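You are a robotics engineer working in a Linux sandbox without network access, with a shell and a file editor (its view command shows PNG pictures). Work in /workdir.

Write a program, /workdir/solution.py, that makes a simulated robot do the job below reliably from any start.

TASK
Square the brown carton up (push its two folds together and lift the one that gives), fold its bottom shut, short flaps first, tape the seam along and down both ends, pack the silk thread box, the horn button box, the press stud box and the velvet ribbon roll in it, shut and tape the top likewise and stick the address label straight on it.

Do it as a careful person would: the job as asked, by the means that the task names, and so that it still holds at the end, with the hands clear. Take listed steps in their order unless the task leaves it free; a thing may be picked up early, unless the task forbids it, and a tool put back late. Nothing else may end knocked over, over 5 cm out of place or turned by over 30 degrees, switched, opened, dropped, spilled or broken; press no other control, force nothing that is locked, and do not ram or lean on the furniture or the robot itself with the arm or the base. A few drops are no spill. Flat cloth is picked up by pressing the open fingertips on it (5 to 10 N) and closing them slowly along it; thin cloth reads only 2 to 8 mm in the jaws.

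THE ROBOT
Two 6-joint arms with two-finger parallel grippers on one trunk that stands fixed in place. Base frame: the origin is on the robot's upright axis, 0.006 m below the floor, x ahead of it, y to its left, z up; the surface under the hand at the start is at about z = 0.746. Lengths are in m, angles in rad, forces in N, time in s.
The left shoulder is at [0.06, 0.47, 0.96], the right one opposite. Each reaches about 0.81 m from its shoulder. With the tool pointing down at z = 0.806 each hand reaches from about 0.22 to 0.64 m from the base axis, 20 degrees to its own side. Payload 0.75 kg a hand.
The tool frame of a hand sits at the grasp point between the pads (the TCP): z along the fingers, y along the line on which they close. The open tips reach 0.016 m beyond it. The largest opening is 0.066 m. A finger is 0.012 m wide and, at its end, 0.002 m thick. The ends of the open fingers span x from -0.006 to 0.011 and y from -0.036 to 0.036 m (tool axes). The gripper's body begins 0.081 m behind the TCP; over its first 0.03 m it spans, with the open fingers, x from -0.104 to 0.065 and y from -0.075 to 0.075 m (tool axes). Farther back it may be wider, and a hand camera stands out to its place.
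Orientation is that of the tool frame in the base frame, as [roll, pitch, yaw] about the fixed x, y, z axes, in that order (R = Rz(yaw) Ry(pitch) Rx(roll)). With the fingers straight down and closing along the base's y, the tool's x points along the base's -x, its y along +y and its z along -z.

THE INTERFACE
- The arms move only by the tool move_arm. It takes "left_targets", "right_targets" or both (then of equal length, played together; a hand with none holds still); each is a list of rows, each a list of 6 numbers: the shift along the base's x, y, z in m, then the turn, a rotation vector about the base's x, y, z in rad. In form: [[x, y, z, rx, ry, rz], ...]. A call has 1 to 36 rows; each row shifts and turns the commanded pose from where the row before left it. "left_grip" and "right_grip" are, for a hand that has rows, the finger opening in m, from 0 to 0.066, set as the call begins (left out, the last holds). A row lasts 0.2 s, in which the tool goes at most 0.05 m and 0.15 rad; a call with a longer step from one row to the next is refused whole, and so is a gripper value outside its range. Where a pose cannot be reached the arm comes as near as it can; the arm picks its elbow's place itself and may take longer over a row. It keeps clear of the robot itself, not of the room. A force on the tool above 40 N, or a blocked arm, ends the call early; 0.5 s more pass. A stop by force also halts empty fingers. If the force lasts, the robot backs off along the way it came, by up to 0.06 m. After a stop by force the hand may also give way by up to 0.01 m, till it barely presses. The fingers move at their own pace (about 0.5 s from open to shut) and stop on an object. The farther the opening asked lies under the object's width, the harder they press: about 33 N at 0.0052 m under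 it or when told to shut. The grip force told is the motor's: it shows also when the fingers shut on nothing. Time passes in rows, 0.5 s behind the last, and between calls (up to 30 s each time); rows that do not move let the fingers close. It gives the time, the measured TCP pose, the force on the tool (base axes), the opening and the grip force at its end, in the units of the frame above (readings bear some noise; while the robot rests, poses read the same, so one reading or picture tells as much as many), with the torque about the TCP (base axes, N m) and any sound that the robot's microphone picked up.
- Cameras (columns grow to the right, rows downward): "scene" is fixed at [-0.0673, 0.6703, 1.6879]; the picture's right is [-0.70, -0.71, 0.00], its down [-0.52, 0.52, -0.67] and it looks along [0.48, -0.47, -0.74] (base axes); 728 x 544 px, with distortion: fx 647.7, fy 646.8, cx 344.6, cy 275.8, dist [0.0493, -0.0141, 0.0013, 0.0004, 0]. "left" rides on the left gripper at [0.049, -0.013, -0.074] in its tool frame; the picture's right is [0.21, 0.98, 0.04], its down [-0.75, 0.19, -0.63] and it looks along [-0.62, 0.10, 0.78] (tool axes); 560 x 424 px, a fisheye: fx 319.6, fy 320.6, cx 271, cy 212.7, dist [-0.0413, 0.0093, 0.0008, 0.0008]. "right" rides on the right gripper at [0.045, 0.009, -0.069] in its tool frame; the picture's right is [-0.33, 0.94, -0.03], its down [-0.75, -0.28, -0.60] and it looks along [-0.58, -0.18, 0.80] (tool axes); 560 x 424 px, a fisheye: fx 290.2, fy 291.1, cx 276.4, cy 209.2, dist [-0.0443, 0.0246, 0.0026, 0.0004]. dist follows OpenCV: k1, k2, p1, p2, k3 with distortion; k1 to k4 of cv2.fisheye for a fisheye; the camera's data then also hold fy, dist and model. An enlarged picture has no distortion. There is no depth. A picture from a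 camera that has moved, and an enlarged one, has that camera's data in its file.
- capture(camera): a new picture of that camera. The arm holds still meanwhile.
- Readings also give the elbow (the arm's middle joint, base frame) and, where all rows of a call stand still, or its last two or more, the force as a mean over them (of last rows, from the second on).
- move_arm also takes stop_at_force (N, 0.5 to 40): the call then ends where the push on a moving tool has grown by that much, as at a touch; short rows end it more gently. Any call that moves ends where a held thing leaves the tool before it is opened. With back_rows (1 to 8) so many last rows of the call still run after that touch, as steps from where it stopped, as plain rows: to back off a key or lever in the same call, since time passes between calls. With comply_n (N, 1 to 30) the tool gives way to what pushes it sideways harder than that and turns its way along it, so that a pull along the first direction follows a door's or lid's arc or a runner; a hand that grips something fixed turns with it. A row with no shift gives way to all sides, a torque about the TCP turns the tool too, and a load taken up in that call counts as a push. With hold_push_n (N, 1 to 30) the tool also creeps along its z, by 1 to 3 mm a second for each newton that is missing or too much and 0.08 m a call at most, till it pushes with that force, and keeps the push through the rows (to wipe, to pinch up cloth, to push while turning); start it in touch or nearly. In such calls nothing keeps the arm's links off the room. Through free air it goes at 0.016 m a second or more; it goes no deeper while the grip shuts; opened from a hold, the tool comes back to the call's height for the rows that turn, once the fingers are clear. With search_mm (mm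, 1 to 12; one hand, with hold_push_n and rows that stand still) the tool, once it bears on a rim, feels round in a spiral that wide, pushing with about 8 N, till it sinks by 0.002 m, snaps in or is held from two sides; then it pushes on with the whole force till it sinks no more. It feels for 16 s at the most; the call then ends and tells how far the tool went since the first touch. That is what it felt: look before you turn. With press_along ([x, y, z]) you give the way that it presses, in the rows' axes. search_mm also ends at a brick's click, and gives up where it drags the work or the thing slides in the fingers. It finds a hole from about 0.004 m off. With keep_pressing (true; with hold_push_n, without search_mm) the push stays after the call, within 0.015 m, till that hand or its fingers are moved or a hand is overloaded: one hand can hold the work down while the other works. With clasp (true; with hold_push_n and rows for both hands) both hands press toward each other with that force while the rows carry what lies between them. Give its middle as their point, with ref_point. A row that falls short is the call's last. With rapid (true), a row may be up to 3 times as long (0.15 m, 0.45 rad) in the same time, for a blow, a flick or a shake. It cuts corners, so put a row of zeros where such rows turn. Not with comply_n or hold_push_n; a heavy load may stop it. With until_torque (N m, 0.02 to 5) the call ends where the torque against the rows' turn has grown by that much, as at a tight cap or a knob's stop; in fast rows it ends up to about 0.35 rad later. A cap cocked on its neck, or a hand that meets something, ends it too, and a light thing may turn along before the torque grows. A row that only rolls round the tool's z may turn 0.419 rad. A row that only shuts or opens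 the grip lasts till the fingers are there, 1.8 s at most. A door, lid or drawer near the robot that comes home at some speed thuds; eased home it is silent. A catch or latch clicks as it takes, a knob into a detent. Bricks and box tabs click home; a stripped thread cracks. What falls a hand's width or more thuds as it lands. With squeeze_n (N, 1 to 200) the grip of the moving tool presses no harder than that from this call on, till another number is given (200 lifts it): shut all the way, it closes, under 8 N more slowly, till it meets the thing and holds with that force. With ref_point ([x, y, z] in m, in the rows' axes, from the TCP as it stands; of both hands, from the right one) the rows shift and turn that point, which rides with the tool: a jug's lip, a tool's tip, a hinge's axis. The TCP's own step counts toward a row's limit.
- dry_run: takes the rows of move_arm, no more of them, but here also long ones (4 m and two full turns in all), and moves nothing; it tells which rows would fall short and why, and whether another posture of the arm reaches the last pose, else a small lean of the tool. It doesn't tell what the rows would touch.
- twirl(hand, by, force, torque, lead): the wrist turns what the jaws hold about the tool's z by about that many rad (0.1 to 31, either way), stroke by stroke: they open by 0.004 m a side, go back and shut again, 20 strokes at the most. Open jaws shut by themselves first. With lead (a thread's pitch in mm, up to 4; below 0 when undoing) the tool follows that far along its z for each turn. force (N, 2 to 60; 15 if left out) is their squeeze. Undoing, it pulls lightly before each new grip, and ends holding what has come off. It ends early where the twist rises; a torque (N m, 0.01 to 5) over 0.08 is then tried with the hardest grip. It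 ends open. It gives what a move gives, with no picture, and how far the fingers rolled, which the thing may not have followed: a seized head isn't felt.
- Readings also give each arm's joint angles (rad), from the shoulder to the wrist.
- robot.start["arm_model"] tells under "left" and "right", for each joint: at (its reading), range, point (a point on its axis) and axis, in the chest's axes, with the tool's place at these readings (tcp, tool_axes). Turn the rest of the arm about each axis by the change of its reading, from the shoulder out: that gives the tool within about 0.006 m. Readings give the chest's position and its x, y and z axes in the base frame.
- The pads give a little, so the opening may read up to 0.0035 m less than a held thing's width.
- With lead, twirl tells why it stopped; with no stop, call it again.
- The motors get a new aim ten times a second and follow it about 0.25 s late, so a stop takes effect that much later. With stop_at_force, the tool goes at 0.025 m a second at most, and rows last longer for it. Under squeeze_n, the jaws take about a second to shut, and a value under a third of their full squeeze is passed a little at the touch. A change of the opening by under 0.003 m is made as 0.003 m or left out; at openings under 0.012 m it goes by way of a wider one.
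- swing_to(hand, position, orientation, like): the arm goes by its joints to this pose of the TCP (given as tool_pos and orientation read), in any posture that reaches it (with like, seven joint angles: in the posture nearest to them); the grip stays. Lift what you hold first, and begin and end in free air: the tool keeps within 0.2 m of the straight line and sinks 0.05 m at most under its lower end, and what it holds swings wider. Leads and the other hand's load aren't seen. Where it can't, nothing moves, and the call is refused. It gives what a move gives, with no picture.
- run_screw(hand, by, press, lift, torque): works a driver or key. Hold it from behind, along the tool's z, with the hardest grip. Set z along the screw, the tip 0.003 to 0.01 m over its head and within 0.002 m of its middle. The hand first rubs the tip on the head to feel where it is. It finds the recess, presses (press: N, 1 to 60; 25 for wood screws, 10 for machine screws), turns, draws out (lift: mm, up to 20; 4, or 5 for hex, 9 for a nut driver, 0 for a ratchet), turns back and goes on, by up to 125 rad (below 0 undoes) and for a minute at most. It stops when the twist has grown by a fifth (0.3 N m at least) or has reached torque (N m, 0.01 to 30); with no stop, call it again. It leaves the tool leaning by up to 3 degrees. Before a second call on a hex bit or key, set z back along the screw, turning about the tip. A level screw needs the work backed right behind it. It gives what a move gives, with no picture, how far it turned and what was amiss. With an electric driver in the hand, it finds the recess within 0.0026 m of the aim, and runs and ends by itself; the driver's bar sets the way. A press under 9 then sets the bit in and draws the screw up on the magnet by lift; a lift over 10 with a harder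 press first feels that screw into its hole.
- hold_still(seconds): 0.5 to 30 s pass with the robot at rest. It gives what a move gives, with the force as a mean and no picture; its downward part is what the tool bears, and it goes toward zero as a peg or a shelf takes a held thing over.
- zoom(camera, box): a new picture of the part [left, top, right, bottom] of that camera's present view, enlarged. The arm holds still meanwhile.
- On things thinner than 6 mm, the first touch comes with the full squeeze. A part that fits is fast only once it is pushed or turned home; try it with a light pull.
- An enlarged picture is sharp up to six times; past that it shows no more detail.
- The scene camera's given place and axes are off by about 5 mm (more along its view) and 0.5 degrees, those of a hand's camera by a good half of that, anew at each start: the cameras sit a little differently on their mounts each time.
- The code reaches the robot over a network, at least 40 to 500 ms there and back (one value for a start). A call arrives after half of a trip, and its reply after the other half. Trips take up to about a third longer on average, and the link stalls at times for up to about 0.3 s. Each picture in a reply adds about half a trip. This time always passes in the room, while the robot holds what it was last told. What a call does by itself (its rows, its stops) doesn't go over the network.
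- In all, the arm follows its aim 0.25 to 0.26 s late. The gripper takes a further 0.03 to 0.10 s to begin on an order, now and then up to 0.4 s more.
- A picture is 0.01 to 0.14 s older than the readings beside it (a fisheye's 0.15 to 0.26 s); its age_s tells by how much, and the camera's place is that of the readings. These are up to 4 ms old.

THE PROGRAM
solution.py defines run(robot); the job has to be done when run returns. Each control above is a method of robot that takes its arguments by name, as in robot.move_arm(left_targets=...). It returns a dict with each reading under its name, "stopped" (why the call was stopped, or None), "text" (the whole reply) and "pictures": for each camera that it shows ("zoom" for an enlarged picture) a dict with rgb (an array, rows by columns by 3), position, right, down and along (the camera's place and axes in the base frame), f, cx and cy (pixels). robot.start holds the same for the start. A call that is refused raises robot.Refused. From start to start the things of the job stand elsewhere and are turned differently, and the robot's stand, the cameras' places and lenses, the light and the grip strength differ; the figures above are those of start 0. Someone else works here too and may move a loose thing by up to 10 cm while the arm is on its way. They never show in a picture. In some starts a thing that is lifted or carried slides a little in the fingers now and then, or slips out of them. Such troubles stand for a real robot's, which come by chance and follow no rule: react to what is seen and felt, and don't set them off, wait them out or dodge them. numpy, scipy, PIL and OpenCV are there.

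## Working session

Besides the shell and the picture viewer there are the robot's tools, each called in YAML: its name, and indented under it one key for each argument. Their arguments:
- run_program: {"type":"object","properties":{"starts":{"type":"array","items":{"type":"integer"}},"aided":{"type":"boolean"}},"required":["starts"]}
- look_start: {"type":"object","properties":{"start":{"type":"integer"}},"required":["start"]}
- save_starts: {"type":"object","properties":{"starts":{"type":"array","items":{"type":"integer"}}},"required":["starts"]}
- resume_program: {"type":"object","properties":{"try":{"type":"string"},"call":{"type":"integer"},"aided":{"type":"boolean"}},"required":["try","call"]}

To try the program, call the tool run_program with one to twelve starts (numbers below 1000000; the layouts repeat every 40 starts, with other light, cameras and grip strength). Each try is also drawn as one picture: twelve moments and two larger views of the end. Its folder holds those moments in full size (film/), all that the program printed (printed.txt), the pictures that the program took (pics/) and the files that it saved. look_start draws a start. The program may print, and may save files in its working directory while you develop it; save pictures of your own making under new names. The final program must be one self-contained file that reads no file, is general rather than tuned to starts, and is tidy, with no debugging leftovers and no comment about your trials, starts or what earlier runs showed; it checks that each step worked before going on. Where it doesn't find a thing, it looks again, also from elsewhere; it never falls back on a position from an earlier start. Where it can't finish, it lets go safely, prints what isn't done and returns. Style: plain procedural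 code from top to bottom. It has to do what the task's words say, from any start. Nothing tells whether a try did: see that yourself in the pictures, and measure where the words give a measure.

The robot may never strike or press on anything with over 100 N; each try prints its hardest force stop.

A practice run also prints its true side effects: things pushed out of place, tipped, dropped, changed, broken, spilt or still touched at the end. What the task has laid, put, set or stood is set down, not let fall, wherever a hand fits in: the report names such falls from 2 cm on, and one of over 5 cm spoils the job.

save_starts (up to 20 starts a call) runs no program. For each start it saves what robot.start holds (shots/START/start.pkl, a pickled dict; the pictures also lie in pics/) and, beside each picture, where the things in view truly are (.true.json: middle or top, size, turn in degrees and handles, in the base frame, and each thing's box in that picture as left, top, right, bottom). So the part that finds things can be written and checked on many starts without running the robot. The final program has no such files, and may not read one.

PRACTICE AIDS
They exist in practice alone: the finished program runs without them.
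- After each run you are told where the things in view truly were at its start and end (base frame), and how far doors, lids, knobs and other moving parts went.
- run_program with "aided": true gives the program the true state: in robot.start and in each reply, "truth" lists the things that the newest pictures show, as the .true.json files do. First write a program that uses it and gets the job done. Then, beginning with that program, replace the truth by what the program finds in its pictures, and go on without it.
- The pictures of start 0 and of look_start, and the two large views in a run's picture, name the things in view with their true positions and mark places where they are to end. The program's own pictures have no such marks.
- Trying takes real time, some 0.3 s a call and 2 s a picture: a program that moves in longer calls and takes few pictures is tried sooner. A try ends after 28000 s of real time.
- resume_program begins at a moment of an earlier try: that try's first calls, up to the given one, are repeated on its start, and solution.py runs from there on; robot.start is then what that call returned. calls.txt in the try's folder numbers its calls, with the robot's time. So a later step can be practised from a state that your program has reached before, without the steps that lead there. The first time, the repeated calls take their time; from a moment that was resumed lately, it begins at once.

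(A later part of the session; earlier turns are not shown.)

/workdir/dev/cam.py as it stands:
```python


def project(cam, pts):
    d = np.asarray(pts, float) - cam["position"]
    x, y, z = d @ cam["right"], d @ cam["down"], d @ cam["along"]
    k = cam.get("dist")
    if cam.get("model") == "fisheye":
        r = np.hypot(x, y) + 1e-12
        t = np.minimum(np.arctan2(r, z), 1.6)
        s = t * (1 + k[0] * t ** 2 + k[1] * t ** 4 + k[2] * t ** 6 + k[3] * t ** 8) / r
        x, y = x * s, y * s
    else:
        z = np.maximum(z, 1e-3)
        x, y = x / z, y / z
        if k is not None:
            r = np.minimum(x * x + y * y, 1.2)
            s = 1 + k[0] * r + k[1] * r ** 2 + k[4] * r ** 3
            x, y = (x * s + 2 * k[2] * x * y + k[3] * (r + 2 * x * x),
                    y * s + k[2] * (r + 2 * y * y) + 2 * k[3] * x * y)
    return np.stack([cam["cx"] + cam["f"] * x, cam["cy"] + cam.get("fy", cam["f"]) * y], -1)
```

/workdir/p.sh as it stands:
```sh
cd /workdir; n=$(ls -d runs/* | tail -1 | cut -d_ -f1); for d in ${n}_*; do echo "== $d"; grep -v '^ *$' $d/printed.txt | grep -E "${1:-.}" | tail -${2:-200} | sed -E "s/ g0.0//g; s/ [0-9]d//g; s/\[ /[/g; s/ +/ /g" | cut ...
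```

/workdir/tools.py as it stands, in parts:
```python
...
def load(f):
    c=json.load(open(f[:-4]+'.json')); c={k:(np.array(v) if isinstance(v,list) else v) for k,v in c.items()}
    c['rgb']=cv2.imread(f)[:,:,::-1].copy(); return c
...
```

resume_program:
  try: "035_start9"
  call: 43
  aided: true

```text
start 9: the program ran to its end; ended at 106 s after 6 calls; force stops 0; side effects: swap carton right is still touched; swap carton left is still touched; picture: runs/036_start9/film.png
truly, at the start (base frame, m): brown carton middle [0.449, -0.078, 0.745], turned -93.0 degrees; silk thread box middle [0.343, 0.147, 0.76], turned -145.0 degrees; brown carton inside top [0.405, -0.076, 0.821], turned -93.0 degrees; horn button box middle [0.376, 0.245, 0.759], turned 87.0 degrees; press stud box middle [0.566, 0.259, 0.757], turned 161.0 degrees; velvet ribbon roll middle [0.427, 0.128, 0.757], turned 50.0 degrees; address label middle [0.535, 0.143, 0.818], turned -93.0 degrees; label feeder middle [0.561, 0.142, 0.78], turned -93.0 degrees; brown carton front bottom flap middle [0.361, -0.074, 0.745], turned to 0.0 degrees (shut 90.0, open 0.0); brown carton left bottom flap middle [0.366, -0.044, 0.751], turned to 0.0 degrees (shut 90.0, open 0.0); brown carton back bottom flap middle [0.353, -0.223, 0.754], turned to 0.0 degrees (shut 90.0, open 0.0); brown carton left wall middle [0.451, -0.048, 0.751], turned to 2.0 degrees (shut 90.0, open 0.0); brown carton right bottom flap middle [0.356, -0.254, 0.747], turned to -0.0 degrees (shut 90.0, open 0.0); black project board middle [0.441, -0.153, 0.737], turned -93.0 degrees; brown carton back wall middle [0.442, -0.228, 0.754], turned to 178.0 degrees (shut 90.0, open 0.0); brown carton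 right wall middle [0.44, -0.258, 0.747], turned to 2.0 degrees (shut 90.0, open 0.0)
truly, at the end (base frame, m): brown carton middle [0.443, -0.131, 0.762], turned -95.0 degrees; silk thread box middle [0.343, 0.147, 0.76], turned -145.0 degrees; horn button box middle [0.376, 0.245, 0.759], turned 87.0 degrees; press stud box middle [0.566, 0.259, 0.757], turned 161.0 degrees; address label middle [0.535, 0.143, 0.818], turned -93.0 degrees; brown carton left wall middle [0.455, -0.004, 0.851], turned to 117.0 degrees (shut 90.0, open 0.0); brown carton right wall middle [0.436, -0.214, 0.819], turned to 117.0 degrees (shut 90.0, open 0.0); brown carton left top flap middle [0.539, -0.011, 0.851], turned to -0.0 degrees (shut 90.0, open 0.0); brown carton right top flap middle [0.521, -0.221, 0.818], turned to 0.0 degrees (shut 90.0, open 0.0); brown carton left bottom flap middle [0.37, 0.004, 0.851], turned to -0.0 degrees (shut 90.0, open 0.0); brown carton right bottom flap middle [0.351, -0.207, 0.818], turned to -0.2 degrees (shut 90.0, open 0.0); brown carton back wall middle [0.447, -0.086, 0.908], turned to 63.0 degrees (shut 90.0, open 0.0); black project board middle [0.441, -0.153, 0.737], turned -93.0 degrees; brown carton back top flap middle [0.536, -0.094, 0.908], turned to 0.0 degrees (shut 90.0, open 0.0); brown carton back bottom flap middle [0.359, -0.078, 0.908], turned to 0.1 degrees (shut 90.0, open 0.0); brown carton front bottom flap middle [0.355, -0.124, 0.762], turned to 1.0 degrees (shut 90.0, open 0.0)
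truly, parts that move: brown carton front bottom flap turns from 90 (shut) to 0 (open) degrees: 0 at the start, 0 to 1 on the way, 1 at the end; brown carton left bottom flap turns from 90 (shut) to 0 (open) degrees: 0 at the start, 0 to 0 on the way, -0 at the end; brown carton back bottom flap turns from 90 (shut) to 0 (open) degrees: 0 at the start, 0 to 0.1 on the way, 0.1 at the end; brown carton left wall turns from 90 (shut) to 0 (open) degrees: 2 at the start, 2 to 117 on the way, 117 at the end; brown carton right bottom flap turns from 90 (shut) to 0 (open) degrees: -0 at the start, -0.2 to -0 on the way, -0.2 at the end; brown carton back wall turns from 90 (shut) to 0 (open) degrees: 178 at the start, 63 to 178 on the way, 63 at the end; brown carton right wall turns from 90 (shut) to 0 (open) degrees: 2 at the start, 2 to 117 on the way, 117 at the end; brown carton left top flap turns from 90 (shut) to 0 (open) degrees: -0 at the start, -0 to -0 on the way, -0 at the end
```

```bash
cd /workdir && sh p.sh
```

```text
== runs/036_start9
44 L[464 -3 820] e[7 14 -2] F[-8 14 3] R[438 -220 821] e[4 -8 -1] F[-6 -11 3] | W92.4 c[446,-114,745] y-96 t0 
45 L[464 -1 829] e[7 15 -5] F[6 1 -6] R[438 -218 832] e[3 -6 -2] F[-1 -7 -4] | W93.2 c[446,-114,745] y-96 t0 
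46 L[467 0 820] e[10 16 -2] F[-6 12 3] R[438 -217 823] e[3 -5 1] F[-5 -8 4] | W94.4 c[446,-114,745] y-96 t0 
47 L[467 0 820] e[10 16 -2] F[-6 12 3] R[438 -217 823] e[4 -5 1] F[-6 -10 4] 
 ['stops so far: 1, the hardest at 40 N'] 
48 L[460 -9 824] e[3 8 2] F[0 3 -6] R[435 -206 841] e[0 6 19] F[-1 -2 -4] | W117.0 c[446,-114,745] y-96 t0 
 ['stops so far: 1, the hardest at 40 N'] 
END 49 106
```

```bash
cd /workdir && ls && cat src/1_arm.py && cat dev/h.py && cat b.sh p.sh v.sh
```

```text
b.sh
dev
mont.py
p.sh
pics
runs
shots
show_truth.py
solution.py
src
start0
tools.py
v.sh
import cv2
import numpy as np
from scipy import ndimage
from scipy.optimize import least_squares
from scipy.spatial.transform import Rotation

X, Y, Z = np.eye(3)
DEG = np.pi / 180
SIDES = ("left", "right")
SHOULDER = {"left": np.array([0.06, 0.47, 0.96]), "right": np.array([0.06, -0.47, 0.96])}
MIRROR = {"left": np.array([-1, 1, 1, -1, 1, -1]), "right": np.ones(6)}
UPPER, BEND, FORE, HAND = 0.30585, 0.19595, 0.3, 0.1997
LOW = np.array([-3.0, -1.75, 0.36, -3.0, -1.8, -3.0])
HIGH = np.array([3.0, 1.21, 3.05, 3.0, 2.16, 3.0])
TIP = np.array([0.002, 0, 0.016])

S = {}


class Trouble(Exception):
    """A step can't be done, or didn't work."""


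# ---------------------------------------------------------------- geometry

def unit(v):
    v = np.asarray(v, float)
    return v / np.linalg.norm(v)


def rot(v):
    return Rotation.from_rotvec(v).as_matrix()


def rotvec(m):
    return Rotation.from_matrix(m).as_rotvec()


def frame(z, x):
    """Tool axes with the fingers along z and the camera's side toward x."""
    z = unit(z)
    x = unit(x - np.dot(x, z) * z)
    return np.column_stack([x, np.cross(z, x), z])


def lean(tilt, heading=90):
    """The direction that is tilt degrees from straight down, toward a heading."""
    t, h = tilt * DEG, heading * DEG
    return np.array([np.sin(t) * np.cos(h), np.sin(t) * np.sin(h), -np.cos(t)])


# ---------------------------------------------------------------- arms
# A pose is (place of the fingertips' middle, tool axes).

def forward(side, q):
    """Elbow, wrist, fingertips and tool axes at these joint angles."""
    base = rot(Z * q[0])
    elbow = SHOULDER[side] + base @ rot(Y * (q[1] + BEND)) @ Z * UPPER
    arm = base @ rot(Y * (q[1] + q[2]))
    wrist = elbow + arm @ Z * FORE
    m = arm @ rot(Z * q[3]) @ rot(Y * q[4]) @ rot(Z * q[5])
    return elbow, wrist, wrist + m @ (Z * HAND + TIP), m


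def postures(side, p, m):
    """The joint angles within range that reach a pose."""
    w = p - m @ (Z * HAND + TIP) - SHOULDER[side]
    d = np.linalg.norm(w)
    c = (d * d - UPPER ** 2 - FORE ** 2) / (2 * UPPER * FORE)
    if abs(c) > 1:
        return []
    e = np.arccos(c)
    q0 = np.arctan2(w[1], w[0])
    q1 = np.arccos(w[2] / d) - np.arctan2(FORE * np.sin(e), UPPER + FORE * c) - BEND
    q2 = e + BEND
    n = (rot(Z * q0) @ rot(Y * (q1 + q2))).T @ m
    both = [np.array([q0, q1, q2, np.arctan2(s * n[1, 2], s * n[0, 2]), s * np.arccos(np.clip(n[2, 2], -1, 1)),
                      np.arctan2(s * n[2, 1], -s * n[2, 0])]) for s in (1, -1)]
    return [q for q in both if np.all(q >= LOW) and np.all(q <= HIGH) and abs(q[4]) > 0.12]


def posture(side, p, m, near):
    """The joint angles for a pose that lie next to these."""
    for q in postures(side, p, m):
        if np.abs(q - near).max() < 1.2 and q[4] * near[4] > 0:
            return q
    raise Trouble(f"the {side} hand can't reach {np.round(p, 3)}")


def joints(side):
    return np.delete(np.array(S["reply"][side + "_joint angles"], float), 2) * MIRROR[side]


def pose(side):
    """Where the hand is read to be."""
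    m = Rotation.from_euler("xyz", S["reply"][side + "_orientation"]).as_matrix()
    return np.array(S["reply"][side + "_tool_pos"]) + m @ TIP, m


def aim(side):
    """Where the hand was last sent."""
    return S[side]["aim"]


def width(side):
    return S["reply"][side + "_grip_width"]


def reset_aim(side, at=None):
    """Take up the arm from a pose that was commanded as it is (or from where it stopped)."""
    at = at or pose(side)
    S[side] = dict(sent=at, aim=at, q=joints(side), drag=np.array([0, 1, 0.6, 0, 0, 0]), trim=np.zeros(6))


def lead(side, q, drag):
    """By how much the joints must be led to make up for their sag and friction."""
    r = np.linalg.norm((forward(side, q)[1] - SHOULDER[side])[:2]) - 0.45
    sag = np.array([0, 24 + 62 * r, 6.3, 0, 0, 0])
    friction = np.array([3.4, 20 + 35 * r, 9 + 10 * r, 4, 5, 4])
    return (friction * drag - sag) / 1000


def step_between(a, b):
    return np.r_[(b[0] - b[1] @ TIP) - (a[0] - a[1] @ TIP), rotvec(b[1] @ a[1].T)]


def advance(side, arm, p, m):
    """Move an arm's aim on to a pose, and give the row that leads there."""
    q = posture(side, p, m, arm["q"])
    drag = np.clip(arm["drag"] + (q - arm["q"]) / 0.002, -1, 1)
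    trim = arm["trim"] * np.exp(-np.abs(q - arm["q"]).max() / 0.5)
    sent = forward(side, np.clip(q + lead(side, q, drag) + trim, LOW - 0.04, HIGH + 0.005))[2:]
    row = step_between(arm["sent"], sent)
    arm.update(sent=sent, aim=(p, m), q=q, drag=drag, trim=trim)
    return row


def move(left=None, right=None, step=0.025, turn=0.12, **options):
    """Take one hand or both through lists of poses. Tells whether the move ran to its end."""
    ways = {s: w for s, w in zip(SIDES, (left, right)) if w is not None}
    arms = {s: dict(S[s]) for s in ways}
    rows = {s: [] for s in ways}
    for goals in zip(*ways.values()):
        legs = {}
        for s, (p, m) in zip(ways, goals):
            p0, m0 = arms[s]["aim"]
            legs[s] = p0, m0, p - p0, rotvec(m @ m0.T)
        n = max(max(np.linalg.norm(dp) / step, np.linalg.norm(dm) / turn) for _, _, dp, dm in legs.values())
        n = max(1, int(np.ceil(n)))
        for k in np.arange(1, n + 1) / n:
            steps = {s: advance(s, arms[s], p + k * dp, rot(k * dm) @ m) for s, (p, m, dp, dm) in legs.items()}
            parts = 1 + int(max(max(np.linalg.norm(v[:3]) / 0.049, np.linalg.norm(v[3:]) / 0.149)
                                for v in steps.values()))
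            for s in ways:
                rows[s] += [(steps[s] / parts).tolist()] * parts
    for i in range(0, max(map(len, rows.values())), 36):
        S["reply"] = S["robot"].move_arm(**{s + "_targets": rows[s][i:i + 36] for s in ways}, **options)
        if S["reply"]["stopped"] or "out of reach" in S["reply"]["text"]:
            for s in SIDES if S["reply"]["stopped"] else ways:
                reset_aim(s)
            return False
    S.update(arms)
    return True


def go(side, p, m=None, **options):
    return move(**{side: [(p, aim(side)[1] if m is None else m)]}, **options)


def shift(side, by, **options):
    return go(side, aim(side)[0] + by, **options)


def grip(side, opening, **options):
    move(**{side: [aim(side)] * 3, side + "_grip": opening}, **options)
    return width(side)


def settle(*sides, within=0.0015):
    """In free air, take out what is left between the aim and the reading."""
    for _ in range(3):
        off = [s for s in sides if np.linalg.norm(aim(s)[0] - pose(s)[0]) > within]
        if not off:
            return
        for s in off:
            arm = S[s]
            arm["trim"] = np.clip(arm["trim"] + arm["q"] - joints(s), -0.08, 0.08)
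            arm["q"] = joints(s)
        move(**{s: [aim(s)] for s in off})


def swing(side, p, m, q):
    """Go by the joints, in free air."""
    S["reply"] = S["robot"].swing_to(hand=side, position=(p - m @ TIP).tolist(),
                                     orientation=Rotation.from_matrix(m).as_euler("xyz").tolist(),
                                     like=np.insert(q * MIRROR[side], 2, 0).tolist())
    reset_aim(side, None if S["reply"]["stopped"] else (p, m))


def travel(side, p, m, q=None, **options):
    """Go through free air with all joints turning evenly."""
    if q is None:
        found = postures(side, p, m)
        if not found:
            raise Trouble(f"the {side} hand can't reach {np.round(p, 3)}")
        q = found[0]
    now = S[side]["q"]
    if q[4] * now[4] < 0 or abs(now[4]) < 0.12:
        swing(side, p, m, q)
        return go(side, p, m, **options)
    n = int(np.abs(q - now).max() / 0.1) + 2
    return move(**{side: [forward(side, v)[2:] for v in np.linspace(now, q, n)[1:]]}, step=0.045, turn=0.145, **options)


def wait(seconds):
    while seconds > 0:
        S["reply"] = S["robot"].hold_still(seconds=float(np.clip(seconds, 0.5, 30)))
        seconds -= 30

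import pickle, os, time, traceback
np.set_printoptions(precision=4,suppress=True,linewidth=200)
D=DEG
DOWN=np.diag([-1.,1,-1])
VERB=[1]
class Wrap:
    def __init__(s,r,n): s.r=r; s.n=n; s.Refused=r.Refused; s.start=r.start; s.f=open('state.pkl','wb'); s.last=None
    def dump(s):
        if s.last and VERB[0]:
            r=S['reply']; k,kw=s.last; o=''
            for h in SIDES:
                if h+'_targets' in kw or kw.get('hand')==h:
                    a,b=pose(h); p,m=aim(h)
                    o+=f"{h[0].upper()}{(a*1000).round().astype(int)} e{((a-p)*1000).round().astype(int)} {np.degrees(np.linalg.norm(rotvec(b@m.T))):.0f}d F{np.round(r[h+'_contact_force']).astype(int)} g{r[h+'_grip_width']*1000:.1f} "
            if o: print(s.n,' '.join(o.split()),r['stopped'] or '','REACH' if 'out of reach' in r['text'] else '',*[f'{k}: {v}' for k,v in r.items() if not k.startswith(('left_','right_','chest')) and 'allow' not in k and 'stop' not in k and k not in('stopped','text','time','arm_model','truth','pictures')],tline())
        s.last=None
        d={k:v for k,v in S.items() if k not in('robot','shots')}; d['reply']={k:v for k,v in d['reply'].items() if k not in('pictures','truth')}
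        pickle.dump((s.n,d),s.f); s.f.flush()
    def __getattr__(s,k):
        def f(**kw):
            s.dump(); s.n+=1; r=getattr(s.r,k)(**kw); s.last=(k,kw); truth(r); return r
        return f
def truth(r):
    S.setdefault('T',{}).update({t['name']:t for t in r.get('truth',[])})
    for t in r.get('truth',[]):
        if t['name'].endswith('wall'): S['wall']=180-t['now'] if 'back' in t['name'] else t['now']
def tline():
    o=f"| W{wall():.1f} "; T=S['T']
    for n in sorted(T):
        t=T[n]
        if 'now' in t:
            if abs(t['now'])>2.5 and 'wall' not in n: o+=''.join(w[0] for w in n.split()[2:4]).upper()+f"={t['now']:.0f} "
        elif n in('brown carton','red tape gun')[:S.get('tn',1)]: o+=f"{n.split()[-1][0]}{[round(1000*v) for v in t.get('centre',t.get('top'))]} y{t.get('yaw'):.0f} t{t.get('tilt')} ".replace(', ',',')
    if o==S.get('tline'): return ''
    S['tline']=o
    return o
def say(*a):
    S['robot'].dump(); print('  ',*a,tline())
def run(robot):
    n=0; S['reply']=robot.start
    for s in SIDES: S[s]={}; reset_aim(s)
    if RESUME:
        n=int(RESUME[1]); f=open(f'/workdir/runs/{RESUME[0]}/state.pkl','rb')
        while True:
            i,d=pickle.load(f)
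            if i==n: break
        if 'r' in d:
            for s in SIDES: p,m=d.pop(s); reset_aim(s,(p+m@TIP,m))
            d.pop('r')
        S.update(d); S['reply']=robot.start
    else: S['cam']={k:v for k,v in robot.start['pictures']['scene'].items() if k!='rgb'}
    S['robot']=Wrap(robot,n); truth(robot.start)
    try: main(S['robot'])
    except Exception: S['robot'].dump(); print(traceback.format_exc()[-900:])
    finally: S['robot'].dump(); print('END',S['robot'].n,round(S['reply']['time'])); print(' '*3000)
def peek(p,half=0.2):
    c=S['cam']; uv=project(c,p); h=half*c['f']/np.dot(np.array(p)-c['position'],c['along'])
    w=h*4/3; u=np.clip(uv[0],w,728-w); v=np.clip(uv[1],h,544-h)
    return S['robot'].zoom(camera='scene',box=[int(max(0,u-w)),int(max(0,v-h)),int(min(728,u+w)),int(min(544,v+h))])
def cap(c='scene'): return S['robot'].capture(camera=c)
def variant(starts):
    b=np.array(S['T']['black project board']['centre'][:2])
    P={0:(.469,-.283),1:(.419,-.157),2:(.42,-.164),3:(.522,-.234),4:(.483,-.283),5:(.483,-.093),6:(.469,-.148),7:(.45,-.178),8:(.485,-.198),9:(.441,-.153),10:(.464,-.194),11:(.482,-.305),12:(.403,-.207),13:(.39,-.405),14:(.479,-.331),15:(.482,-.172),16:(.479,-.136),17:(.504,-.105),18:(.456,-.226),19:(.458,-.123)}
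    return int(np.argmin([np.linalg.norm(b-P[s]) for s in starts]))
def wall(): return S['wall']
def ang(n): return S['T'][f'brown carton {n} flap']['now']
def tboard():
    b=S['T']['black project board']; return np.array(b['centre'])+Z*0.006,rot(Z*(b['yaw']+90)*D)
def tcarton():
    """middle of the walls; axes: x front->back wall, y right->left wall, z toward the bottom flaps"""
    c={k:np.array(S['T'][('brown carton '+k).strip()]['centre']) for k in('','back wall','left wall','right wall')}
    y=unit(c['left wall']-c['right wall']); x=c['back wall']-c['']; x=unit(x-y*(x@y))
    return sum(c.values())/4,np.column_stack([x,y,np.cross(x,y)])
def flat():
    t=S['T']['brown carton left wall']; i=S['T']['brown carton inside']; C=rot(Z*(i['yaw']+90)*D)
    o=np.array(t['centre'])+C@[0,0.075,0]; o[2]=S['T']['black project board']['foot_top_z'][1]
    return o,C
cd /workdir; (echo "RESUME='$1 $2'.split(); DRY=False"; cat src/*.py dev/cam.py dev/h.py dev/t.py) > solution.py; python3 dev/dry.py $ST
cd /workdir; n=$(ls -d runs/* | tail -1 | cut -d_ -f1); for d in ${n}_*; do echo "== $d"; grep -v '^ *$' $d/printed.txt | grep -E "${1:-.}" | tail -${2:-200} | sed -E "s/ g0.0//g; s/ [0-9]d//g; s/\[ /[/g; s/ +/ /g" | cut -c1-200; done
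cd /workdir; n=$(ls -d runs/* | tail -1 | cut -d_ -f1); python3 mont.py ${1:-3} ${2:-600} $(ls ${n}_*${3}/pics/*.png | grep -v /000_ | grep -E "${4:-.}")
```

```bash
cd /workdir && cat dev/t.py && cat dev/dry.py && cat dev/cam.py && cat tools.py && ls runs
```

```text
def main(robot):
    def both(d,i=0,**k): move([(aim('left')[0]+d-y*i,aim('left')[1])],[(aim('right')[0]+d+y*i,aim('right')[1])],**k)
    c,K=tcarton(); y=K[:,1]; x=np.cross(y,Z); C=np.column_stack([x,y,Z])
    both(x*0,0.006,step=0.003)
    both(Z*0.012,step=0.005)
    both(-Z*0.012,step=0.005)
    ref=(c-pose('right')[0]).tolist()
    for rows in ([[0]*6]*5,[[0,0,0.004,0,0,0]]*8):
        r=S['reply']=robot.move_arm(left_targets=rows,right_targets=rows,clasp=True,hold_push_n=6,ref_point=ref)
        say([l for l in r['text'].split('\n') if not l.startswith(('left','right','chest','time'))])
    peek(c,0.25)
import sys,os,io,contextlib,json,glob
os.chdir('/tmp'); G={}; exec(compile(open('/workdir/solution.py').read(),'/workdir/solution.py','exec'),G); globals().update(G)
class Fake:
    class Refused(Exception): pass
    def __init__(s,start):
        if RESUME:
            f=open(f'/workdir/runs/{RESUME[0]}/state.pkl','rb')
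            while True:
                i,d=pickle.load(f)
                if i==int(RESUME[1]): break
            s.start=d.get('reply',d.get('r'))
        else:
            s.start=pickle.load(open(f'/workdir/shots/{start}/start.pkl','rb')); s.start['truth']=sum([(lambda t:t if isinstance(t,list) else t['things'])(json.load(open(f))) for f in glob.glob(f'/workdir/shots/{start}/pics/*.true.json')],[])
        s.r=dict(s.start,stopped=None,text=''); s.cmd={}
    def put(s,h,p,m,near):
        s.cmd[h]=p,m; s.r[h+'_tool_pos']=p; s.r[h+'_orientation']=Rotation.from_matrix(m).as_euler('xyz')
        qs=postures(h,p+m@TIP,m)
        if qs: s.r[h+'_joint angles']=np.insert(min(qs,key=lambda q:abs(q-near).sum())*MIRROR[h],2,0)
    def move_arm(s,**k):
        s.r=dict(s.r)
        for h in SIDES:
            if h+'_targets' in k:
                p,m=s.cmd.get(h,(S[h]['sent'][0]-S[h]['sent'][1]@TIP,S[h]['sent'][1]))
                for r in k[h+'_targets']: p=p+r[:3]; m=rot(r[3:])@m
                s.put(h,p,m,S[h]['q']); n=len(k[h+'_targets'])
                if h+'_grip' in k: s.r[h+'_grip_width']=max(0.003,k[h+'_grip'])
        s.r['time']+=0.2*n+0.8
        return s.r
    def swing_to(s,hand,position,orientation,like):
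        s.r=dict(s.r); s.put(hand,np.array(position),Rotation.from_euler('xyz',orientation).as_matrix(),np.delete(like,2)*MIRROR[hand]); return s.r
    def __getattr__(s,k): return lambda **kw:s.r
o=io.StringIO(); G['DRY']=True
with contextlib.redirect_stdout(o): run(Fake(int(sys.argv[1]) if len(sys.argv)>1 else 7))
t=o.getvalue().strip().split('\n'); print('\n'.join(l[:200] for l in (t if os.environ.get('V') else t[-16:] if any('Trouble' in l or 'Error' in l for l in t) else t[-1:]) if '^^' not in l))


def project(cam, pts):
    d = np.asarray(pts, float) - cam["position"]
    x, y, z = d @ cam["right"], d @ cam["down"], d @ cam["along"]
    k = cam.get("dist")
    if cam.get("model") == "fisheye":
        r = np.hypot(x, y) + 1e-12
        t = np.minimum(np.arctan2(r, z), 1.6)
        s = t * (1 + k[0] * t ** 2 + k[1] * t ** 4 + k[2] * t ** 6 + k[3] * t ** 8) / r
        x, y = x * s, y * s
    else:
        z = np.maximum(z, 1e-3)
        x, y = x / z, y / z
        if k is not None:
            r = np.minimum(x * x + y * y, 1.2)
            s = 1 + k[0] * r + k[1] * r ** 2 + k[4] * r ** 3
            x, y = (x * s + 2 * k[2] * x * y + k[3] * (r + 2 * x * x),
                    y * s + k[2] * (r + 2 * y * y) + 2 * k[3] * x * y)
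    return np.stack([cam["cx"] + cam["f"] * x, cam["cy"] + cam.get("fy", cam["f"]) * y], -1)
import json,cv2,numpy as np,sys,glob,pickle,os
np.set_printoptions(precision=4,suppress=True,linewidth=220)
exec(open('/workdir/dev/kin.py').read()); exec(open('/workdir/dev/cam.py').read())
def load(f):
    c=json.load(open(f[:-4]+'.json')); c={k:(np.array(v) if isinstance(v,list) else v) for k,v in c.items()}
    c['rgb']=cv2.imread(f)[:,:,::-1].copy(); return c
def ortho(c,o,ex,ey,xr,yr,res):
    xs=np.arange(xr[0],xr[1],res); ys=np.arange(yr[1],yr[0],-res)
    P=np.array(o)+xs[None,:,None]*np.array(ex)+ys[:,None,None]*np.array(ey)
    uv=project(c,P).astype(np.float32)
    return cv2.remap(c['rgb'],uv[...,0],uv[...,1],cv2.INTER_CUBIC)
def grid(im,xr,yr,res,st=0.02):
    im=im.copy()
    for x in np.arange(np.ceil(xr[0]/st)*st,xr[1],st):
        u=int(round((x-xr[0])/res)); cv2.putText(im,f'{x*1000:.0f}',(u-10,12),0,0.35,(255,255,0),1)
        for y in np.arange(np.ceil(yr[0]/st)*st,yr[1],st):
            v=int(round((yr[1]-y)/res)); cv2.drawMarker(im,(u,v),(0,255,255),cv2.MARKER_CROSS,5); cv2.putText(im,f'{y*1000:.0f}',(2,v+3),0,0.35,(255,255,0),1)
    return im
def save(im,f='/workdir/pics/m.png'): cv2.imwrite(f,np.ascontiguousarray(im[:,:,::-1]))
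def gam(im,g=0.6): return (255*(im/255.)**g).astype(np.uint8)
def jac(side,q):
    J=np.zeros((6,6)); _,_,p,m=fk(side,q)
    for i in range(6):
        d=np.zeros(6); d[i]=1e-6; _,_,p2,m2=fk(side,q+d); J[:3,i]=(p2-p)/1e-6; J[3:,i]=rotvec(m2@m.T)/1e-6
    return J
002_start4
003_start14
004_start4
005_start2
005_start6
005_start8
006_start2
007_start2
008_start2
008_start7
008_start9
009_start10
009_start2
009_start7
009_start9
010_start7
011_start7
012_start7
013_start10
013_start2
013_start7
014_start7
015_start7
016_start7
017_start7
018_start7
019_start7
020_start1
020_start6
020_start9
021_start7
022_start7
023_start7
024_start7
025_start2
025_start7
026_start2
027_start7
028_start7
029_start7
030_start7
031_start7
032_start1
032_start16
032_start2
032_start9
033_start10
033_start7
033_start9
034_start9
035_start9
036_start9
```

View /workdir/start0/pics/000_scene.png

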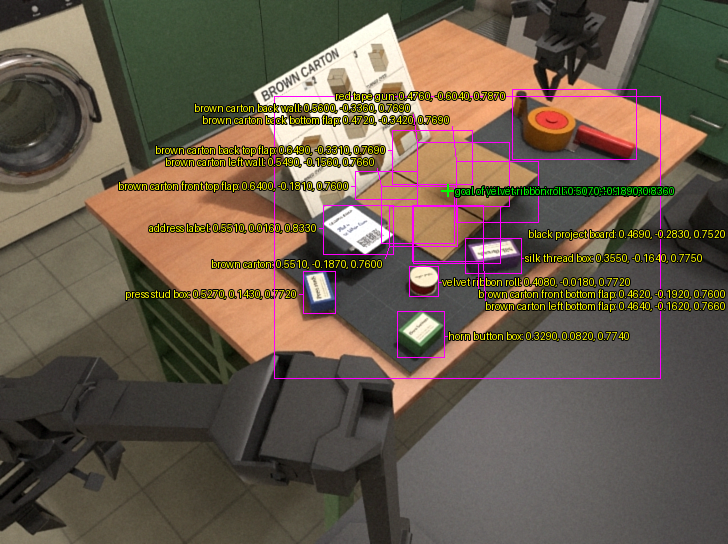

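```bash
cd /workdir && ls runs/036_start9 runs/036_start9/pics runs/034_start9/pics pics && python3 -c "
import json
t=json.load(open('shots/9/pics/000_scene.true.json'))
t=t if isinstance(t,list) else t['things']
for x in t: print(x)
" | cut -c1-420; sed -n '/^def main/,$p' runs/033_start7/solution.py; sed -n '/^def main/,$p' runs/034_start9/solution.py
```

```text
pics:
m.png

runs/034_start9/pics:
025_zoom.json
025_zoom.png
034_zoom.json
034_zoom.png

runs/036_start9:
calls.txt
film
film.png
pics
printed.txt
solution.py
state.pkl

runs/036_start9/pics:
067_zoom.json
067_zoom.png
{'name': 'brown carton', 'centre': [0.449, -0.078, 0.745], 'size': [0.21, 0.101, 0.004], 'yaw': -93.0, 'tilt': 0, 'foot_top_z': [0.743, 0.746]}
{'name': 'silk thread box', 'centre': [0.343, 0.147, 0.76], 'size': [0.09, 0.048, 0.034], 'yaw': -145.0, 'tilt': 0, 'foot_top_z': [0.743, 0.777], 'box': [259, 231, 306, 278]}
{'name': 'brown carton inside', 'top': [0.405, -0.076, 0.821], 'size': [0.198, 0.138], 'yaw': -93.0}
{'name': 'horn button box', 'centre': [0.376, 0.245, 0.759], 'size': [0.064, 0.051, 0.032], 'yaw': 87.0, 'tilt': 0, 'foot_top_z': [0.743, 0.775], 'box': [276, 207, 299, 237]}
{'name': 'press stud box', 'centre': [0.566, 0.259, 0.757], 'size': [0.074, 0.045, 0.028], 'yaw': 161.0, 'tilt': 0, 'foot_top_z': [0.743, 0.771], 'box': [345, 183, 379, 197]}
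{'name': 'velvet ribbon roll', 'centre': [0.427, 0.128, 0.757], 'size': [0.053, 0.053, 0.028], 'yaw': 50.0, 'tilt': 0, 'foot_top_z': [0.743, 0.771], 'box': [313, 237, 338, 264]}
{'name': 'address label', 'centre': [0.535, 0.143, 0.818], 'size': [0.076, 0.114, 0.0], 'yaw': -93.0, 'tilt': 0, 'foot_top_z': [0.817, 0.819], 'box': [351, 190, 406, 223]}
{'name': 'label feeder', 'centre': [0.561, 0.142, 0.78], 'size': [0.12, 0.118, 0.075], 'yaw': -93.0, 'tilt': 0, 'foot_top_z': [0.743, 0.818], 'box': [348, 182, 423, 256]}
{'name': 'brown carton front bottom flap', 'centre': [0.361, -0.074, 0.745], 'handles': [[0.333, -0.038, 0.745]], 'moves': 'turns', 'axis': [0.05, 1.0, 0.0], 'pivot': [0.399, -0.076, 0.745], 'now': 0.0, 'shut_open': [90.0, 0.0], 'box': [296, 301, 362, 394]}
{'name': 'brown carton left bottom flap', 'centre': [0.366, -0.044, 0.751], 'handles': [[0.335, -0.066, 0.752]], 'moves': 'turns', 'axis': [-0.05, -1.0, 0.03], 'pivot': [0.404, -0.046, 0.751], 'now': 0.0, 'shut_open': [90.0, 0.0], 'box': [297, 289, 364, 360]}
{'name': 'brown carton back bottom flap', 'centre': [0.353, -0.223, 0.754], 'handles': [[0.322, -0.256, 0.754]], 'moves': 'turns', 'axis': [-0.05, -1.0, 0.0], 'pivot': [0.391, -0.225, 0.754], 'now': 0.0, 'shut_open': [90.0, 0.0], 'box': [321, 350, 414, 478]}
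{'name': 'brown carton left wall', 'centre': [0.451, -0.048, 0.751], 'moves': 'turns', 'axis': [-1.0, 0.05, 0.0], 'pivot': [0.447, -0.123, 0.752], 'now': 2.0, 'shut_open': [90.0, 0.0], 'box': [335, 276, 414, 347]}
{'name': 'brown carton right bottom flap', 'centre': [0.356, -0.254, 0.747], 'handles': [[0.327, -0.228, 0.747]], 'moves': 'turns', 'axis': [0.05, 1.0, -0.03], 'pivot': [0.394, -0.256, 0.747], 'now': -0.0, 'shut_open': [90.0, 0.0], 'box': [368, 460, 413, 479]}
{'name': 'black project board', 'centre': [0.441, -0.153, 0.737], 'size': [0.86, 0.36, 0.012], 'yaw': -93.0, 'tilt': 0, 'foot_top_z': [0.731, 0.743], 'box': [257, 203, 633, 546]}
{'name': 'brown carton back wall', 'centre': [0.442, -0.228, 0.754], 'moves': 'turns', 'axis': [-1.0, 0.05, 0.0], 'pivot': [0.437, -0.333, 0.752], 'now': 178.0, 'shut_open': [90.0, 0.0], 'box': [362, 331, 476, 462]}
{'name': 'brown carton right wall', 'centre': [0.44, -0.258, 0.747], 'moves': 'turns', 'axis': [-1.0, 0.05, 0.0], 'pivot': [0.444, -0.183, 0.746], 'now': 2.0, 'shut_open': [90.0, 0.0], 'box': [417, 440, 474, 462]}
def main(robot):
    o,C=flat(); v=variant([7,9,10]); x,y=C[:,0],C[:,1]
    mL=C@frame(lean(23,-90),-Y); mR=C@frame(lean(25,90),Y); w=[0,0,0.015][v]
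    pl=o+C@[-0.025,0.016,0]; pr=o+C@[-0.025,-0.378,0]
    travel('left',pl+Z*0.1,mL,left_grip=w); travel('right',pr+Z*0.1,mR,right_grip=w)
    move([(pl+Z*0.02,mL)],[(pr+Z*0.02,mR)]); settle(*SIDES)
    move([(pl-Z*0.008,mL)],[(pr-Z*0.008,mR)],step=0.006)
    pl[2],pr[2]=pose('left')[0][2],pose('right')[0][2]; say(pl[2]-o[2],pr[2]-o[2])
    t=np.cross(unit((pl-SHOULDER['left'])*[1,1,0]),Z)
    for h in(0.006,0.008,0.004,0.010):
        move([(pl-Z*0.003,mL)],[(pr+Z*h,mR)]); settle('right',within=0.0007)
        a,b=pl-y*0.012-Z*0.004,pr+y*0.012+Z*h
        L=lambda f:(a+t*f*0.0009-y*f*0.0001,mL)
        move([L(f) for f in(0,5,10)],[(b+y*f*0.0009,mR) for f in(0,5,10)],step=0.004)
        move([L(f) for f in(15,22)],[(b+y*f*0.0009,mR) for f in(15,22)],step=0.004)
        arc=lambda t:b+0.15*(y*(np.cos(2*D)-np.cos(t*D))+Z*(np.sin(t*D)-np.sin(2*D)))
        fo=lambda t:np.interp(t,[6,12,25,50],[22,16,9,5])
        def lift(ts): move([L(fo(t)) for t in ts],[(arc(t)+y*fo(t)*0.0009,mR) for t in ts],step=0.006)
        lift([3,4,5,6,7]); lift([9,12])
        if wall()>5 or DRY: break
        lift([8,3])
    lift([15,20,25]); lift([30,35,40]); lift([45,50,55,60]); peek(o-y*0.15,0.25)
def main(robot):
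    c=np.array(S['T']['brown carton']['centre']); C=rot(Z*(S['T']['brown carton']['yaw']+90)*D); x,y=C[:,0],C[:,1]
    mR=aim('right')[1]; d=lambda t:-y*np.cos(t*D)+Z*np.sin(t*D)
    h=aim('right')[0]-y*0.0045-0.15*d(60)
    arc=lambda t,i=0.002:(h+(0.15-i)*d(t)+y*0.003,mR)
    move(right=[arc(65),arc(70)],step=0.006)
    shift('left',y*0.03+Z*0.1)
    for t in (80,100,120): move(right=[arc(t-5),arc(t),arc(t+5),arc(t+10)],step=0.006)
    move(right=[arc(135),arc(138)],step=0.006); peek(c,0.25)
    for w in (0,10,10,10):
        wait(w); move(right=[arc(t,-0.004) for t in(125,110,95,85,70,60)],step=0.02); say(w,S['reply']['time'])
        if wall()>86: break
        move(right=[arc(t) for t in np.linspace(wall(),138,9)],step=0.008)
    shift('right',Z*0.05-y*0.03)
```

View /workdir/runs/036_start9/pics/067_zoom.png

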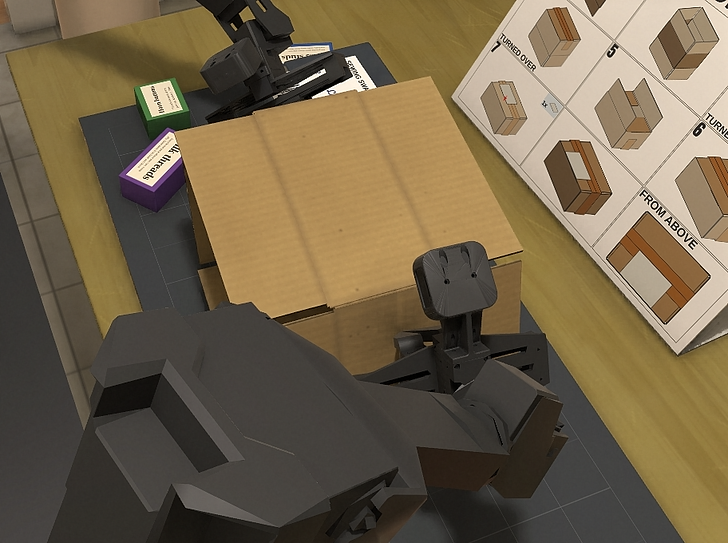

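```bash
cd /workdir && ls runs/*/pics/*zoom.png | head -50; cat runs/036_start9/printed.txt | grep -v '^ *$' | cut -c1-400
```

```text
runs/002_start4/pics/001_zoom.png
runs/002_start4/pics/002_zoom.png
runs/002_start4/pics/003_zoom.png
runs/002_start4/pics/004_zoom.png
runs/002_start4/pics/005_zoom.png
runs/002_start4/pics/006_zoom.png
runs/003_start14/pics/032_zoom.png
runs/003_start14/pics/033_zoom.png
runs/005_start2/pics/004_zoom.png
runs/005_start2/pics/006_zoom.png
runs/005_start2/pics/009_zoom.png
runs/005_start6/pics/004_zoom.png
runs/005_start6/pics/006_zoom.png
runs/005_start6/pics/008_zoom.png
runs/005_start8/pics/004_zoom.png
runs/005_start8/pics/006_zoom.png
runs/005_start8/pics/008_zoom.png
runs/006_start2/pics/026_zoom.png
runs/006_start2/pics/034_zoom.png
runs/006_start2/pics/038_zoom.png
runs/006_start2/pics/043_zoom.png
runs/006_start2/pics/047_zoom.png
runs/007_start2/pics/020_zoom.png
runs/007_start2/pics/029_zoom.png
runs/007_start2/pics/034_zoom.png
runs/007_start2/pics/038_zoom.png
runs/007_start2/pics/043_zoom.png
runs/008_start2/pics/037_zoom.png
runs/008_start2/pics/050_zoom.png
runs/008_start7/pics/039_zoom.png
runs/008_start7/pics/052_zoom.png
runs/008_start9/pics/042_zoom.png
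runs/008_start9/pics/055_zoom.png
runs/009_start10/pics/044_zoom.png
runs/009_start2/pics/051_zoom.png
runs/009_start7/pics/069_zoom.png
runs/009_start9/pics/059_zoom.png
runs/010_start7/pics/058_zoom.png
runs/010_start7/pics/065_zoom.png
runs/010_start7/pics/071_zoom.png
runs/010_start7/pics/081_zoom.png
runs/011_start7/pics/083_zoom.png
runs/012_start7/pics/099_zoom.png
runs/013_start10/pics/012_zoom.png
runs/013_start10/pics/021_zoom.png
runs/013_start10/pics/026_zoom.png
runs/013_start10/pics/043_zoom.png
runs/013_start10/pics/048_zoom.png
runs/013_start10/pics/052_zoom.png
runs/013_start10/pics/056_zoom.png
44 L[464 -3 820] e[ 7 14 -2] 3d F[-8 14 3] g0.0 R[ 438 -220 821] e[ 4 -8 -1] 1d F[ -6 -11 3] g0.0   | W92.4 c[446,-114,745] y-96 t0 
45 L[464 -1 829] e[ 7 15 -5] 3d F[ 6 1 -6] g0.0 R[ 438 -218 832] e[ 3 -6 -2] 1d F[-1 -7 -4] g0.0   | W93.2 c[446,-114,745] y-96 t0 
46 L[467 0 820] e[10 16 -2] 3d F[-6 12 3] g0.0 R[ 438 -217 823] e[ 3 -5 1] 1d F[-5 -8 4] g0.0   | W94.4 c[446,-114,745] y-96 t0 
47 L[467 0 820] e[10 16 -2] 3d F[-6 12 3] g0.0 R[ 438 -217 823] e[ 4 -5 1] 1d F[ -6 -10 4] g0.0   
   ['stops so far: 1, the hardest at 40 N'] 
48 L[460 -9 824] e[3 8 2] 5d F[ 0 3 -6] g0.0 R[ 435 -206 841] e[ 0 6 19] 2d F[-1 -2 -4] g0.0   | W117.0 c[446,-114,745] y-96 t0 
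   ['stops so far: 1, the hardest at 40 N'] 
END 49 106
```

```bash
cd /workdir && python3 mont.py 3 620 runs/002_start4/pics/00[1-6]_zoom.png; cat mont.py
```

```text
import sys
from PIL import Image, ImageDraw
import os
def mont(files,out,cols=3,w=None):
    ims=[Image.open(f).convert('RGB') for f in files]
    if w: ims=[i.resize((w,int(i.height*w/i.width)),Image.LANCZOS) for i in ims]
    W=max(i.width for i in ims);H=max(i.height for i in ims)
    rows=(len(ims)+cols-1)//cols
    m=Image.new('RGB',(W*cols,H*rows))
    d=ImageDraw.Draw(m)
    for k,i in enumerate(ims):
        m.paste(i,((k%cols)*W,(k//cols)*H)); d.text(((k%cols)*W+3,(k//cols)*H+3),os.path.basename(files[k])[:-4],fill=(255,255,0))
    m.save(out)
if __name__=='__main__':
    mont(sys.argv[3:],'pics/m.png',int(sys.argv[1]),int(sys.argv[2]) or None)
```

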